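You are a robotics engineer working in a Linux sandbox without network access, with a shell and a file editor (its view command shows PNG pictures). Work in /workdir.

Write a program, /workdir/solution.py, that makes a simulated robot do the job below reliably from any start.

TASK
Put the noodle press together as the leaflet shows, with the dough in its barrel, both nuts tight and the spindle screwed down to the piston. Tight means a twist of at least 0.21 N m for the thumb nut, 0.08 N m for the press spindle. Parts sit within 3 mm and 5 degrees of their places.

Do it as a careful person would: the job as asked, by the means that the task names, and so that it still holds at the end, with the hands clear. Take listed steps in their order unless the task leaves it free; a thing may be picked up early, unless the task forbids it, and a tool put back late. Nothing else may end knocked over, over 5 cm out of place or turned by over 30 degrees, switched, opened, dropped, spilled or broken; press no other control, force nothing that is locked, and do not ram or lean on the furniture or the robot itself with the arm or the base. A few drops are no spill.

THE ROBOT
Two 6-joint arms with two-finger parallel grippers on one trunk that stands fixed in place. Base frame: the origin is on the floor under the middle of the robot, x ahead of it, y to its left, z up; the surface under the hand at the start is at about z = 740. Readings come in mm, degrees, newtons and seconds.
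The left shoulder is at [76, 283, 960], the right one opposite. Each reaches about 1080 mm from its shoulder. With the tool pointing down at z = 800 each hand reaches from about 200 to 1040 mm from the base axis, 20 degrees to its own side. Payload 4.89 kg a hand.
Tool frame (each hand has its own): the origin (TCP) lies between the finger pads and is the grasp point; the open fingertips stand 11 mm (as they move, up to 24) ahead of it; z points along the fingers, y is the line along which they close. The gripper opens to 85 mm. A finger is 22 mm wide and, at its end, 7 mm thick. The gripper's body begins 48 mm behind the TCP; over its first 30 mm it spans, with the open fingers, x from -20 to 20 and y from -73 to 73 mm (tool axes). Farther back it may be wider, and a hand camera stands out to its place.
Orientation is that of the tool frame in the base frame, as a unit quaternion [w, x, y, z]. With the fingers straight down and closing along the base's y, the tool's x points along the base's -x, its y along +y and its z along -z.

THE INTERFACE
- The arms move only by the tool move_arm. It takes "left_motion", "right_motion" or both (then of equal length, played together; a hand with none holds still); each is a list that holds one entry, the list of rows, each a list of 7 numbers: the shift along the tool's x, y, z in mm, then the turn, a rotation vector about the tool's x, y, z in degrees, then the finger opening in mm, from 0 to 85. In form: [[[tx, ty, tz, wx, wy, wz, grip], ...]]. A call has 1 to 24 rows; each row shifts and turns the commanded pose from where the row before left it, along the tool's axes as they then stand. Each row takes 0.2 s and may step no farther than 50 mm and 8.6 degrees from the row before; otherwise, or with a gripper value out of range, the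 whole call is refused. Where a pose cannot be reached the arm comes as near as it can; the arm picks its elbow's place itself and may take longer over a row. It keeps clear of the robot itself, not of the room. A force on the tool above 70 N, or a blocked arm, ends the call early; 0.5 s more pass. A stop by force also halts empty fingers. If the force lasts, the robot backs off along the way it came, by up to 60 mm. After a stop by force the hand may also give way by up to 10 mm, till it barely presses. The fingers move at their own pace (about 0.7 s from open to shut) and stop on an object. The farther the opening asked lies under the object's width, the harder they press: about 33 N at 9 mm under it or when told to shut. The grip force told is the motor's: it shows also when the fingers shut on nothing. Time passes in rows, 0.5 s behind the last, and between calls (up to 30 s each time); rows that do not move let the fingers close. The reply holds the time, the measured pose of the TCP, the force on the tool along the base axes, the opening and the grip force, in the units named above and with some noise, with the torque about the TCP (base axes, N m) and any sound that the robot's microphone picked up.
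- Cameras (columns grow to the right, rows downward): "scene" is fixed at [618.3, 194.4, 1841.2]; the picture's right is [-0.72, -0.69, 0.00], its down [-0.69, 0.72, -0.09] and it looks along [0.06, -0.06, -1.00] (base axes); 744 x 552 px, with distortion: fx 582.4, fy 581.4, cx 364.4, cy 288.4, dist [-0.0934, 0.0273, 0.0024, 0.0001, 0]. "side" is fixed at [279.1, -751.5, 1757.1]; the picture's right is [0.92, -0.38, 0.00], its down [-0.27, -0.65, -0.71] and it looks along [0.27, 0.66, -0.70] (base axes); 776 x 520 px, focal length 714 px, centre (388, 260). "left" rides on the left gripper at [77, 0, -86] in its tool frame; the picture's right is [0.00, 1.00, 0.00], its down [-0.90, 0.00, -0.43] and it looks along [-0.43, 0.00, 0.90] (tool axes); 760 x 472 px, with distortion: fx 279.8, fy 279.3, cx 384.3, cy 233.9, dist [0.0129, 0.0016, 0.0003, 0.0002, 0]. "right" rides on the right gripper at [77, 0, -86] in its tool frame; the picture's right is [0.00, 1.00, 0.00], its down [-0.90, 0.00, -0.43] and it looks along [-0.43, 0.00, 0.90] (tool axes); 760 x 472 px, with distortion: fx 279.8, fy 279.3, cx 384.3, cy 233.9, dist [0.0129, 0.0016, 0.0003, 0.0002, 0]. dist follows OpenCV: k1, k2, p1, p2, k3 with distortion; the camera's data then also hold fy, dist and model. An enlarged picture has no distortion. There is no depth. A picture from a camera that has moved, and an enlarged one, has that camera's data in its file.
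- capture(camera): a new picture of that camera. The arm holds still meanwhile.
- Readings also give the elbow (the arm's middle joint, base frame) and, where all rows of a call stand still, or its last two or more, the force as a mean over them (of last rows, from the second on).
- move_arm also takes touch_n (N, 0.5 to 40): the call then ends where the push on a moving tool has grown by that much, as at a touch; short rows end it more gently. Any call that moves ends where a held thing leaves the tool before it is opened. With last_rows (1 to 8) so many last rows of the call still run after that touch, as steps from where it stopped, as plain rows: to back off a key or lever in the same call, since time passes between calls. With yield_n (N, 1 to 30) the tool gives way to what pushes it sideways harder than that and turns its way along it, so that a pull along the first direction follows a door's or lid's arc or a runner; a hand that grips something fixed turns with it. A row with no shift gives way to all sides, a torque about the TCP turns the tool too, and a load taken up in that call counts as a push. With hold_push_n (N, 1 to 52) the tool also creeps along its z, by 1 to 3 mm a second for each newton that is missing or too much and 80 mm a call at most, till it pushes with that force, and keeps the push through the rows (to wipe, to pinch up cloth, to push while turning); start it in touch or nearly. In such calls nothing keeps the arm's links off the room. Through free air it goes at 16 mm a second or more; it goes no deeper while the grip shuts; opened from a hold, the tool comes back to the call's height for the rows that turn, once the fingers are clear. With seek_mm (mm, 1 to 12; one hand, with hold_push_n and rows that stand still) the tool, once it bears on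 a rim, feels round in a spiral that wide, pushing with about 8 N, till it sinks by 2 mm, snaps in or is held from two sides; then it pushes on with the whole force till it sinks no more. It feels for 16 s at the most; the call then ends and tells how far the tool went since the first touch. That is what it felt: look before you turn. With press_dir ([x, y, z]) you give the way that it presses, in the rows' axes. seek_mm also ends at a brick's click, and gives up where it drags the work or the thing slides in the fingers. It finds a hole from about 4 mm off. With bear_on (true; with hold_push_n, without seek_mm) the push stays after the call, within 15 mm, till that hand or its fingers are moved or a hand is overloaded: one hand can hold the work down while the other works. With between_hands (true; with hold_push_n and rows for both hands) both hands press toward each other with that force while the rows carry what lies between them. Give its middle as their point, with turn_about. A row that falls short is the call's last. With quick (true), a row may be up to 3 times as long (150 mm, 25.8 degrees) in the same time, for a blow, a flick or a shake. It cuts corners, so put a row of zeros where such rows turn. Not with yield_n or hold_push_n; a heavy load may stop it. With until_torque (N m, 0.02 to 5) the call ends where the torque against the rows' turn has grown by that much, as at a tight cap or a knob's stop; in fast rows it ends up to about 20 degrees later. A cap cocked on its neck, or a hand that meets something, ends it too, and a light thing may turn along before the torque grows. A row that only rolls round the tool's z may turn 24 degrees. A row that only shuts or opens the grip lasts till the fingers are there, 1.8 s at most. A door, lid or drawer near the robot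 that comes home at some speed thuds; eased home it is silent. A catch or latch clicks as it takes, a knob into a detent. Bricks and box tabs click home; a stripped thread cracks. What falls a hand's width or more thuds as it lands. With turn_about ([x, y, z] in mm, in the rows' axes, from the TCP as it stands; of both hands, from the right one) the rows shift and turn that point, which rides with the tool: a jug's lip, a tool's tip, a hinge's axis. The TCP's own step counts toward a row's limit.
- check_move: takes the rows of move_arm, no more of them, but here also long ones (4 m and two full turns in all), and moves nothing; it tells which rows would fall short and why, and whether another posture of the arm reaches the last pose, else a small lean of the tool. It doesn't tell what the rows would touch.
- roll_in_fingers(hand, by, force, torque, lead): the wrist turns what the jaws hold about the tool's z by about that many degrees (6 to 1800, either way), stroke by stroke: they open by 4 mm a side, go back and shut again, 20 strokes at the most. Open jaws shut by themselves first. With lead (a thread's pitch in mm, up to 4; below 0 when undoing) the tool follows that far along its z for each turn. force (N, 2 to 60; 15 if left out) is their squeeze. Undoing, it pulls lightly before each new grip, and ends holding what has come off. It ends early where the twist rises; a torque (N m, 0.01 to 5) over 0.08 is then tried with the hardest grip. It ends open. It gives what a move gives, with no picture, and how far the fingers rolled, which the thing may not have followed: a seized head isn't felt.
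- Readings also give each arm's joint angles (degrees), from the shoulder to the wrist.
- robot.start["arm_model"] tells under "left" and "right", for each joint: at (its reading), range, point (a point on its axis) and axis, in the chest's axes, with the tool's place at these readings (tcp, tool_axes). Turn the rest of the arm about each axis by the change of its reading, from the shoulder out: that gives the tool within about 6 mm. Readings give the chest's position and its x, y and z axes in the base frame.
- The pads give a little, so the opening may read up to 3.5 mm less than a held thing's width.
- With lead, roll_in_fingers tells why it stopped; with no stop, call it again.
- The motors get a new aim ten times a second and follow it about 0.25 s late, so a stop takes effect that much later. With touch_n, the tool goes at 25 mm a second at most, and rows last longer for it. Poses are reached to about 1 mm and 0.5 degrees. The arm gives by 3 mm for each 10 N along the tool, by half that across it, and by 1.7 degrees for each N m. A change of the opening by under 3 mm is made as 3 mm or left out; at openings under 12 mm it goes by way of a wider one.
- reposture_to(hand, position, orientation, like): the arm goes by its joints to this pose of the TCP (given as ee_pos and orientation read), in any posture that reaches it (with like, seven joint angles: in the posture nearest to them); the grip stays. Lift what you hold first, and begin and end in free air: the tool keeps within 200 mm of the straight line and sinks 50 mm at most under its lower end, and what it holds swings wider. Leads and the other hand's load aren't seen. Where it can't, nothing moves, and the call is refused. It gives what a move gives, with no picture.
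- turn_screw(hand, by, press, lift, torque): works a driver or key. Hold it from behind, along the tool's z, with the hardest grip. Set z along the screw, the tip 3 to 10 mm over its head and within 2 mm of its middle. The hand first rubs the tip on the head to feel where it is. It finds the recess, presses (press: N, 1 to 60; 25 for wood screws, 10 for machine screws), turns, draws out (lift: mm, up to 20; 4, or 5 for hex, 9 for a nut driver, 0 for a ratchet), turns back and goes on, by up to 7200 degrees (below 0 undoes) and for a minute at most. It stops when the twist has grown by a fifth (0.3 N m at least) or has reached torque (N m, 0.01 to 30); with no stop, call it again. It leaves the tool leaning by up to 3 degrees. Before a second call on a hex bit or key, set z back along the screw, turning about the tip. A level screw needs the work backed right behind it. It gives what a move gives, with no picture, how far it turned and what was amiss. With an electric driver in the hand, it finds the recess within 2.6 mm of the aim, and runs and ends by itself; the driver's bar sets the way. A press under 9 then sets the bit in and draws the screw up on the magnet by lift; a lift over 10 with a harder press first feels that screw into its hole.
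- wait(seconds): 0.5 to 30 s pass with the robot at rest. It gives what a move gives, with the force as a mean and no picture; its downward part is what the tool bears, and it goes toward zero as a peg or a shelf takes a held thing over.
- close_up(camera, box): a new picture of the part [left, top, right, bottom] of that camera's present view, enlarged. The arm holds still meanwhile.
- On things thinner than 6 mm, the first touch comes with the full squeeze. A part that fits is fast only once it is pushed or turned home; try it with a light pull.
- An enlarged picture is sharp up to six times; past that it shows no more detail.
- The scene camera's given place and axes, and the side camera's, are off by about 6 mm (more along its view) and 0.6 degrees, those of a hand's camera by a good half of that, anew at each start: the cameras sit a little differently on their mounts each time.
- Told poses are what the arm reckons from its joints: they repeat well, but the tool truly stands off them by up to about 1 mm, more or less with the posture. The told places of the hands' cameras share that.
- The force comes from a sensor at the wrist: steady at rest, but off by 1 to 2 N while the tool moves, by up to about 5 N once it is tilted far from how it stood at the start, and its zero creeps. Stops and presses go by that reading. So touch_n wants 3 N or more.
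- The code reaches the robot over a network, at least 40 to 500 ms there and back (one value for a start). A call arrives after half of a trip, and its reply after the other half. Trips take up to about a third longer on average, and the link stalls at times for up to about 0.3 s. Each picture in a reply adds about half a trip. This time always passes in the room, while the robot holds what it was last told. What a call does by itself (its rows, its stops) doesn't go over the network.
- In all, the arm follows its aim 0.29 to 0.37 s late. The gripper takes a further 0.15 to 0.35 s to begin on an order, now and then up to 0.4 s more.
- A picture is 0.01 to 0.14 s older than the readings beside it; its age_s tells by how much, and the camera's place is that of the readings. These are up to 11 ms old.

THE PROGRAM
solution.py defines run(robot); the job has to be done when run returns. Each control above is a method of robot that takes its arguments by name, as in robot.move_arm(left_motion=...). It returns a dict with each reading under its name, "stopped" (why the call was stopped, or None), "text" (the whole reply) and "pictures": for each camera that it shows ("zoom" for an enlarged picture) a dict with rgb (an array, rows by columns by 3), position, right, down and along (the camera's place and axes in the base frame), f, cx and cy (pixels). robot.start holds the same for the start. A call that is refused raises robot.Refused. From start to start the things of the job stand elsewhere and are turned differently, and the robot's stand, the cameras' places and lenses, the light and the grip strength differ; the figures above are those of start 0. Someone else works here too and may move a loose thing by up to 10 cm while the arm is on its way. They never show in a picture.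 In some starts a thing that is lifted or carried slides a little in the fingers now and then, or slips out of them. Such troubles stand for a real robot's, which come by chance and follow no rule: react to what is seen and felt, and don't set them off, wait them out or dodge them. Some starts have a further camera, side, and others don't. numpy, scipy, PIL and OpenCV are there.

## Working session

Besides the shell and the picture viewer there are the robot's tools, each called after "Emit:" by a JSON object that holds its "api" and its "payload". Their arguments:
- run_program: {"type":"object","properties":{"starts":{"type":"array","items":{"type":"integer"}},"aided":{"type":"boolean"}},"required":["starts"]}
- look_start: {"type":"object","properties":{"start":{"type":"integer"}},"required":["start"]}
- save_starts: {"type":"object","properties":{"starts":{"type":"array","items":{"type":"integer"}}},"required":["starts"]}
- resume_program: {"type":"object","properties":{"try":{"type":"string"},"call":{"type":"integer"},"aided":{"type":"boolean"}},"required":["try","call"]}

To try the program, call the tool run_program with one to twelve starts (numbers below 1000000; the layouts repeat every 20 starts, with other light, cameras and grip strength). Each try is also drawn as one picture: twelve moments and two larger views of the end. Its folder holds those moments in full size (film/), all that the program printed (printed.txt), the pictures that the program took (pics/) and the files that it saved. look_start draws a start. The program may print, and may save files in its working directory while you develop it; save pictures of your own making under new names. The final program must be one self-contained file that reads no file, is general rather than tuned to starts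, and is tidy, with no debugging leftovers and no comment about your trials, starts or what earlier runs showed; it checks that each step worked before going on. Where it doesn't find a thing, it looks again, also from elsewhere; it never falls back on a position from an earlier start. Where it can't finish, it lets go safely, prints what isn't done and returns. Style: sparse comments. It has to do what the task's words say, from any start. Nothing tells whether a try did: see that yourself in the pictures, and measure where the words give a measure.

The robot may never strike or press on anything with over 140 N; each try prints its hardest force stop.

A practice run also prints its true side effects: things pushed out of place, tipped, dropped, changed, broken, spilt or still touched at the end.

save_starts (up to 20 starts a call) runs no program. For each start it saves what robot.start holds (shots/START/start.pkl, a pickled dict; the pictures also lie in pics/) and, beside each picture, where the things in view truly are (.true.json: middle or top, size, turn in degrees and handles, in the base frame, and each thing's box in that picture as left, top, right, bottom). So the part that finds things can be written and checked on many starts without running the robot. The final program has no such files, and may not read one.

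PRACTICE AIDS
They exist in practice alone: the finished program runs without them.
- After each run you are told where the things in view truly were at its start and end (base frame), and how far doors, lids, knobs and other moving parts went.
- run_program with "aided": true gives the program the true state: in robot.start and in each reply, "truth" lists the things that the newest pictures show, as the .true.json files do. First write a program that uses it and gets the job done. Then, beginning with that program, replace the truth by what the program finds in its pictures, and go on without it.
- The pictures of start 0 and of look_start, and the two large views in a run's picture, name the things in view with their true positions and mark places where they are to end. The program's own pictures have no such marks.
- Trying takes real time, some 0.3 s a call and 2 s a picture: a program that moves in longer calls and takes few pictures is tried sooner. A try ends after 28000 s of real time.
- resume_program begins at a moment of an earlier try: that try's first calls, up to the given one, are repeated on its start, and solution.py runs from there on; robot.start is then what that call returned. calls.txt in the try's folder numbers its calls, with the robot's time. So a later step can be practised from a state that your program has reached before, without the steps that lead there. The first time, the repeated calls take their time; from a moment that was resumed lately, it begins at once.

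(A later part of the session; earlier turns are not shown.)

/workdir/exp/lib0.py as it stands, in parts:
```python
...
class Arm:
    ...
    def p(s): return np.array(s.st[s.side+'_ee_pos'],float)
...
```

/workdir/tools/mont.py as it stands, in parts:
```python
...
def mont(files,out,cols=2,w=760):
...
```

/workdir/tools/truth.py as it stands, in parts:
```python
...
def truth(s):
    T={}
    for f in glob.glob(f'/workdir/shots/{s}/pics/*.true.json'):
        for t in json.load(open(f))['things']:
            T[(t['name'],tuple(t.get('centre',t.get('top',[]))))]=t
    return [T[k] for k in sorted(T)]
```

View /workdir/view/a.png

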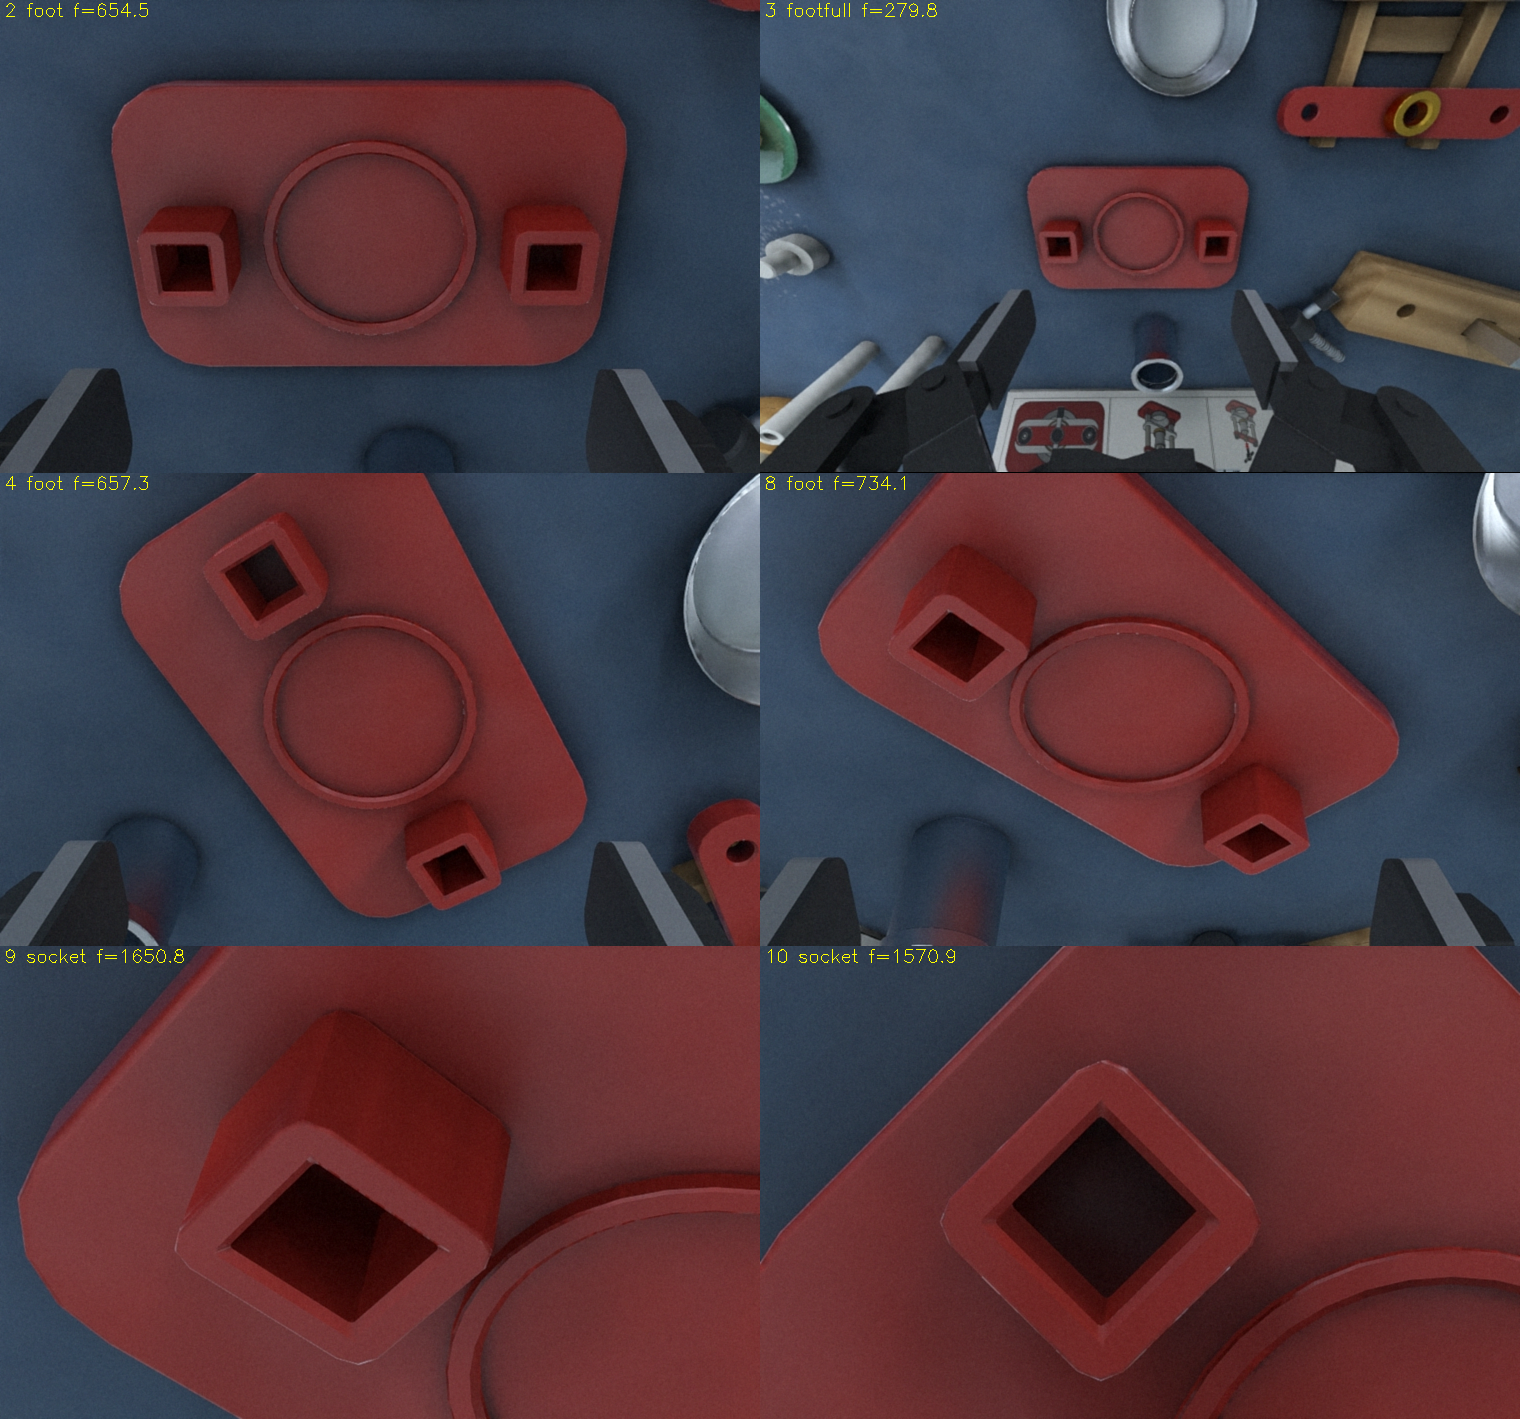

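View /workdir/view/b.png

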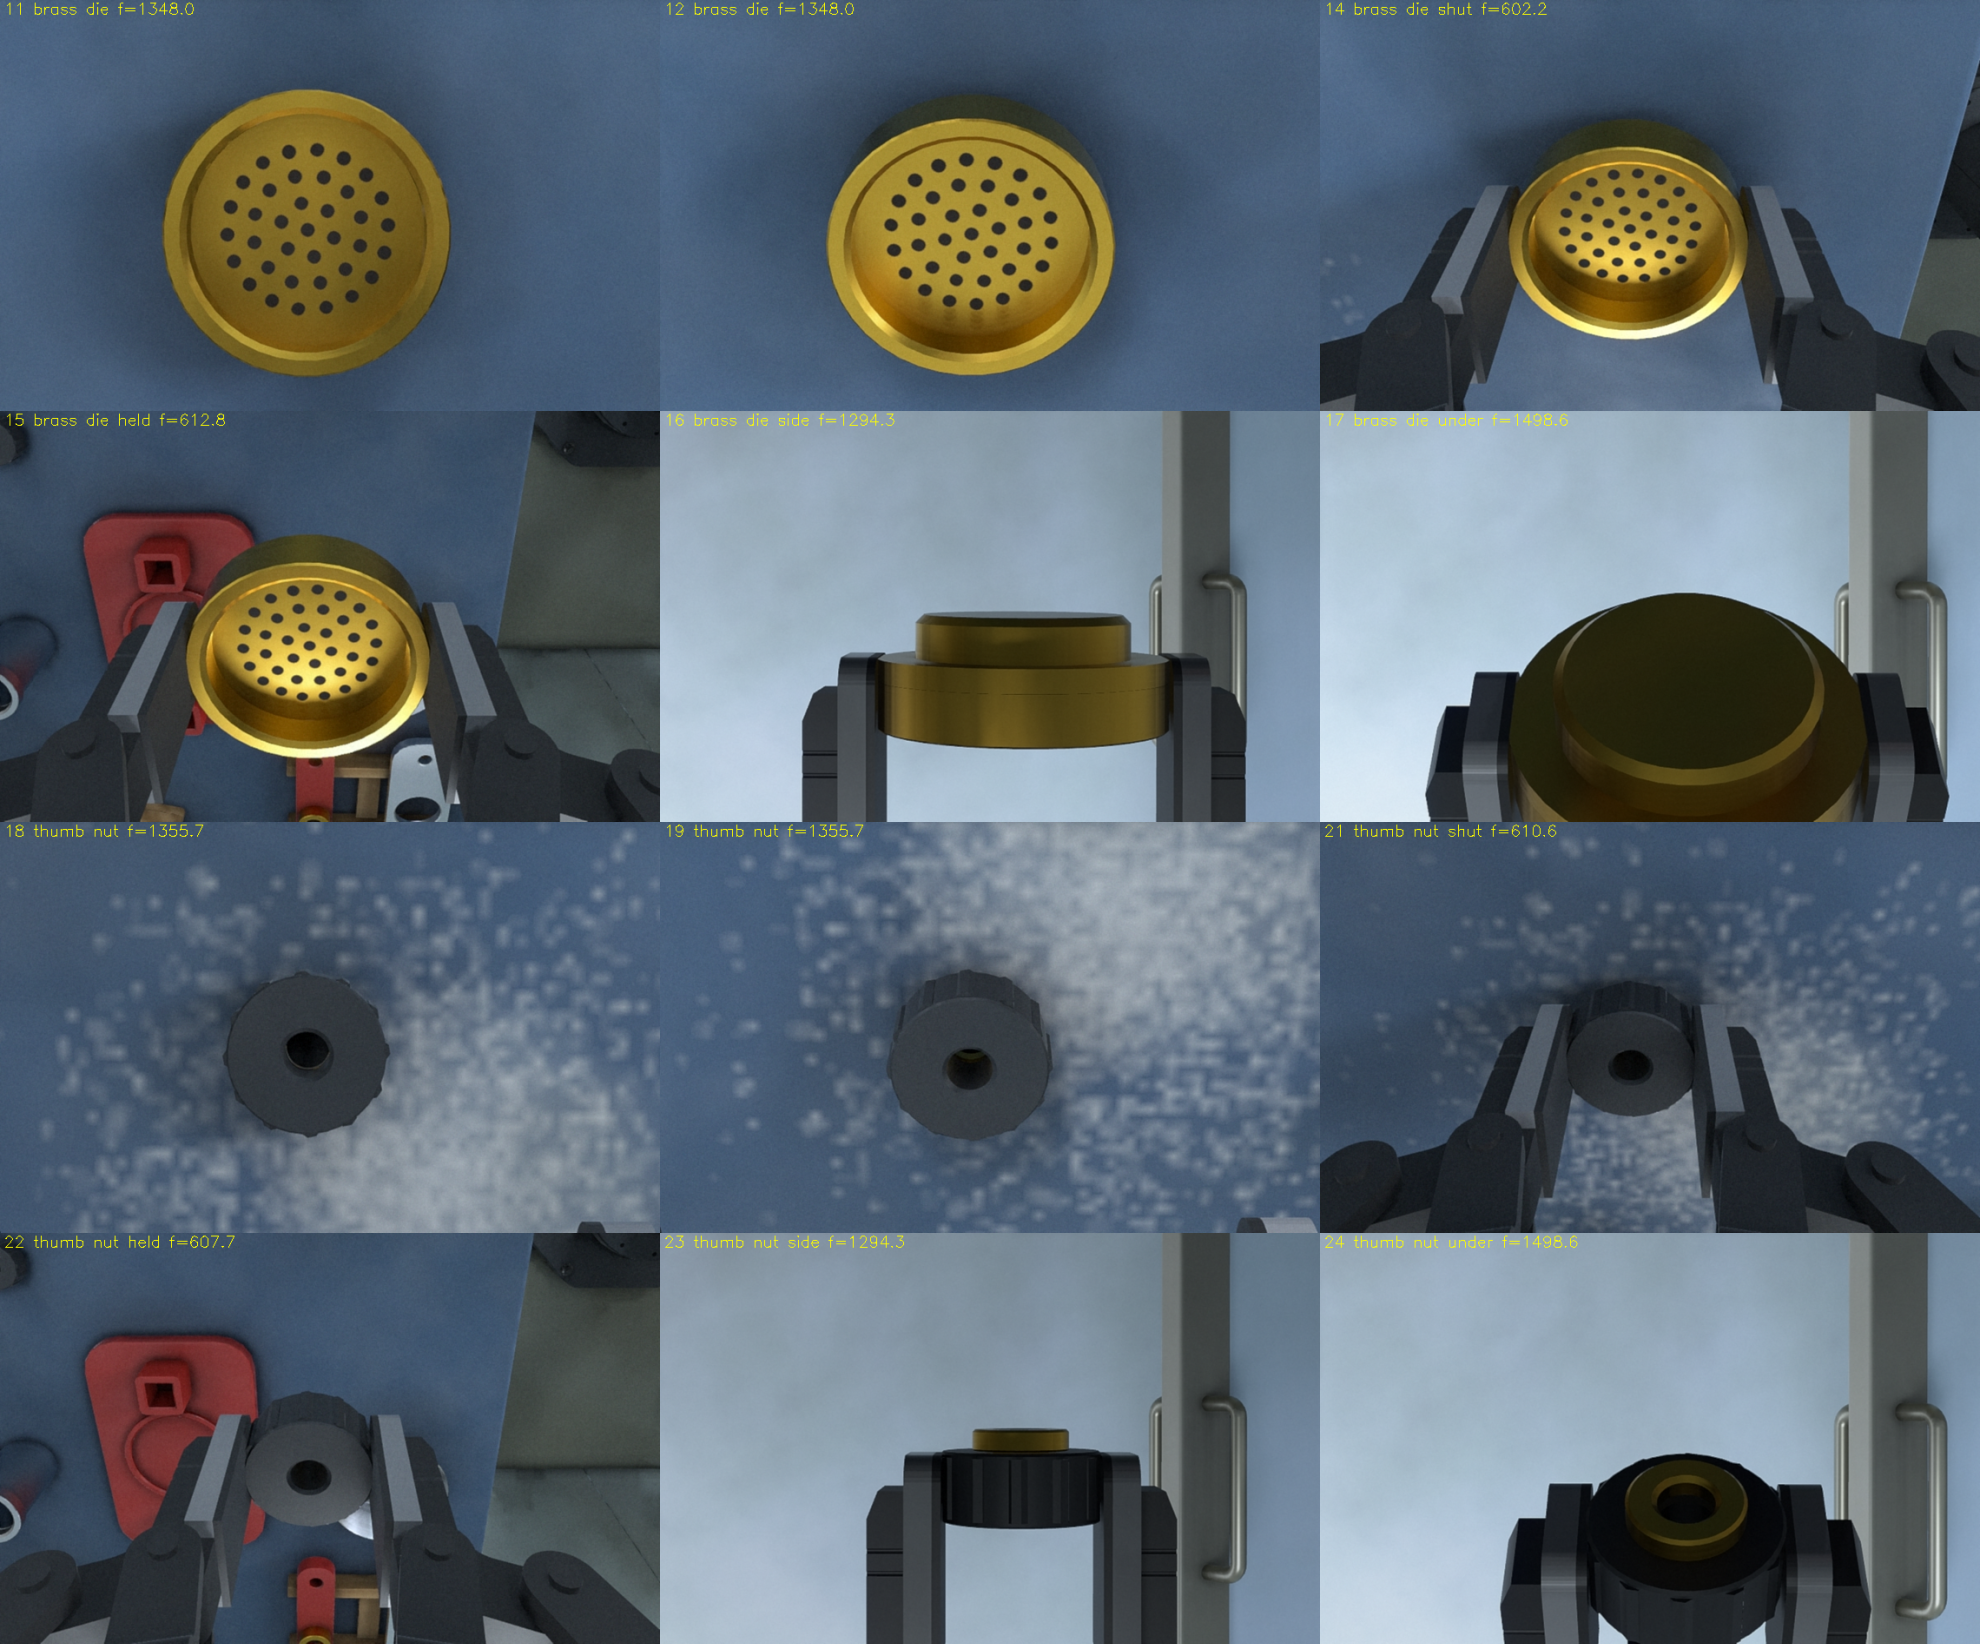

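View /workdir/view/c.png

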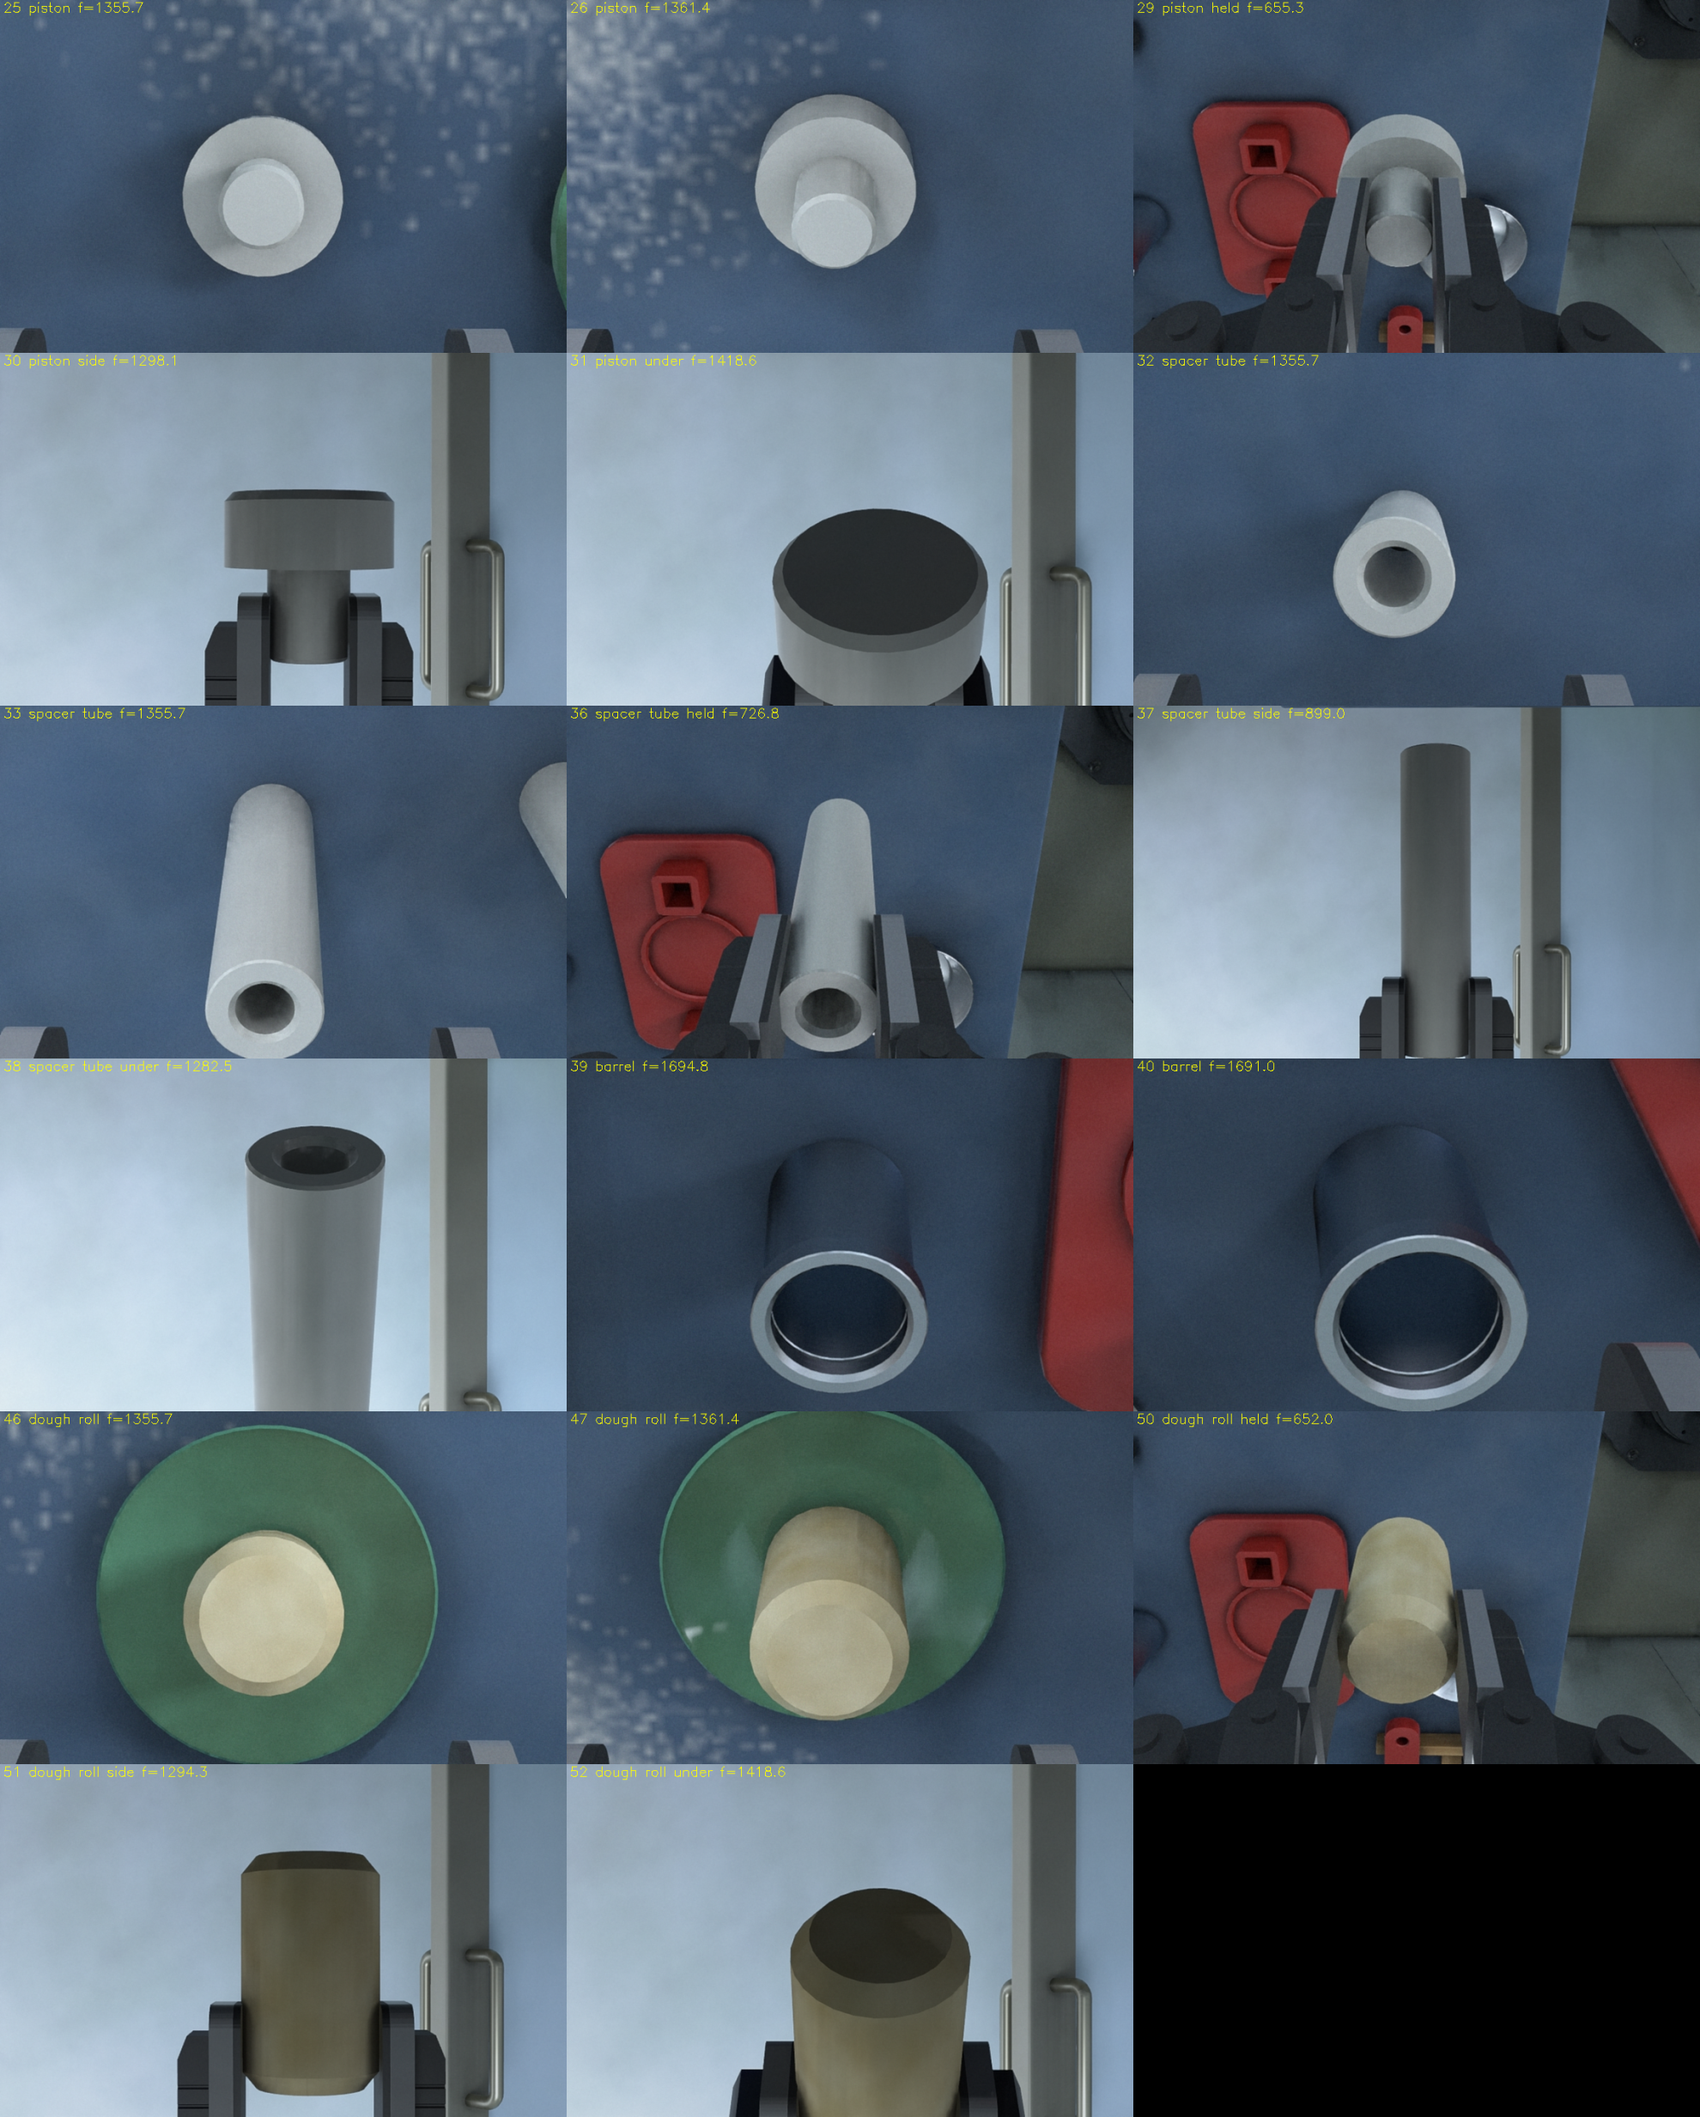

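```bash
cd /workdir
cat > tools/ortho.py <<'E'
import numpy as np,cv2
def proj(p,X):
    A=np.array([p['right'],p['down'],p['along']]); v=(X-p['position'])@A.T
    x,y=v[...,0]/v[...,2],v[...,1]/v[...,2]
    if 'dist' in p:
        k1,k2,p1,p2,k3=p['dist']; r=x*x+y*y; g=1+r*(k1+r*(k2+r*k3))
        x,y=x*g+2*p1*x*y+p2*(r+2*x*x),y*g+p1*(r+2*y*y)+2*p2*x*y
    return np.stack([x*p['f']+p['cx'],y*p.get('fy',p['f'])+p['cy']],-1)
def ortho(p,z,xr=(1250,250),yr=(900,-750),s=1.):
    xs=np.arange(xr[0],xr[1],-s); ys=np.arange(yr[0],yr[1],-s)
    X=np.stack(np.broadcast_arrays(xs[:,None],ys[None,:],z),-1).astype(float)
    uv=proj(p,X).astype(np.float32)
    return cv2.remap(p['rgb'],uv[...,0],uv[...,1],cv2.INTER_LINEAR),xs,ys
E
python3 - <<'E'
import pickle,sys,cv2,numpy as np
sys.path.insert(0,'tools'); from ortho import *; from mont import mont; from truth import truth
ims=[]
for s in range(20):
    d=pickle.load(open(f'shots/{s}/start.pkl','rb'))
    o,xs,ys=ortho(d['pictures']['scene'],754)
    f=o.astype(float); m=((f[...,0]>1.6*f[...,1])&(f[...,0]>1.3*f[...,2])&(f[...,0]>40)).astype(np.uint8)
    c=max(cv2.findContours(m,cv2.RETR_EXTERNAL,1)[0],key=cv2.contourArea); (u,v),(w,h),a=cv2.minAreaRect(c)
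    x,y=xs[0]-v,ys[0]-u
    print(s,round(x),round(y),round(w),round(h),round(a),[ (t['centre'],t['yaw']) for t in truth(s) if t['name']=='press foot'],'R',round(np.hypot(x-60,y+420)),'L',round(np.hypot(x-60,y-420)))
    if s in(6,9,15,17): ims.append(cv2.cvtColor(o,cv2.COLOR_RGB2BGR))
mont(ims,'view/a.png',2,825)
m=d['arm_model']
for h in m:
    P=np.array(m[h]['point']);A=np.array(m[h]['axis']);n=A[1]
    pl=lambda v:v-n*(v@n)
    print(h,m[h]['at'],[round(np.linalg.norm(pl(P[b]-P[a])),1) for a,b in((1,3),(3,4),(4,5))],(P[5]-P[0])@n,(P[6]-P[5])@A[5],(np.array(m[h]['tcp'])-P[5])@A[6],P[0])
E
```

```text
0 659 106 189 120 0 [] R 797 L 677
1 666 166 190 124 0 [] R 843 L 657
2 724 123 192 125 0 [] R 858 L 728
3 659 154 122 191 89 [] R 829 L 655
4 582 50 122 191 90 [([560.0, 60.0, 759.0], -90.0)] R 702 L 640
5 564 98 123 192 90 [] R 723 L 599
6 697 64 120 189 89 [] R 800 L 729
7 662 164 121 189 90 [] R 839 L 654
8 702 164 122 191 90 [] R 868 L 691
9 750 5 194 122 1 [] R 811 L 805
10 761 3 192 123 1 [] R 819 L 816
11 705 98 122 189 90 [] R 827 L 721
12 614 165 190 123 0 [] R 805 L 609
13 561 -4 123 193 90 [([560.0, 10.0, 759.0], -90.0)] R 650 L 656
14 602 121 124 192 90 [] R 766 L 619
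15 556 -41 124 190 90 [([560.0, -40.0, 759.0], -90.0)] R 624 L 677
16 708 24 123 189 90 [([710.0, 10.0, 759.0], -90.0)] R 786 L 760
17 604 10 122 190 90 [] R 693 L 681
18 610 55 122 190 90 [] R 727 L 660
19 610 112 123 191 90 [] R 765 L 630
left [-12.3, -3.99, 0.0, 114.01, 110.02, 90.0, -12.29] [np.float64(425.0), np.float64(391.9), np.float64(0.1)] -133.95935 99.99193000000004 -242.10000000000002 [ 60. 420.   0.]
right [17.16, 16.88, 0.0, 88.72, 105.62, 89.99, 17.19] [np.float64(425.0), np.float64(392.0), np.float64(0.0)] 134.04404 -100.01125000000002 242.03458 [  60. -420.    0.]
```

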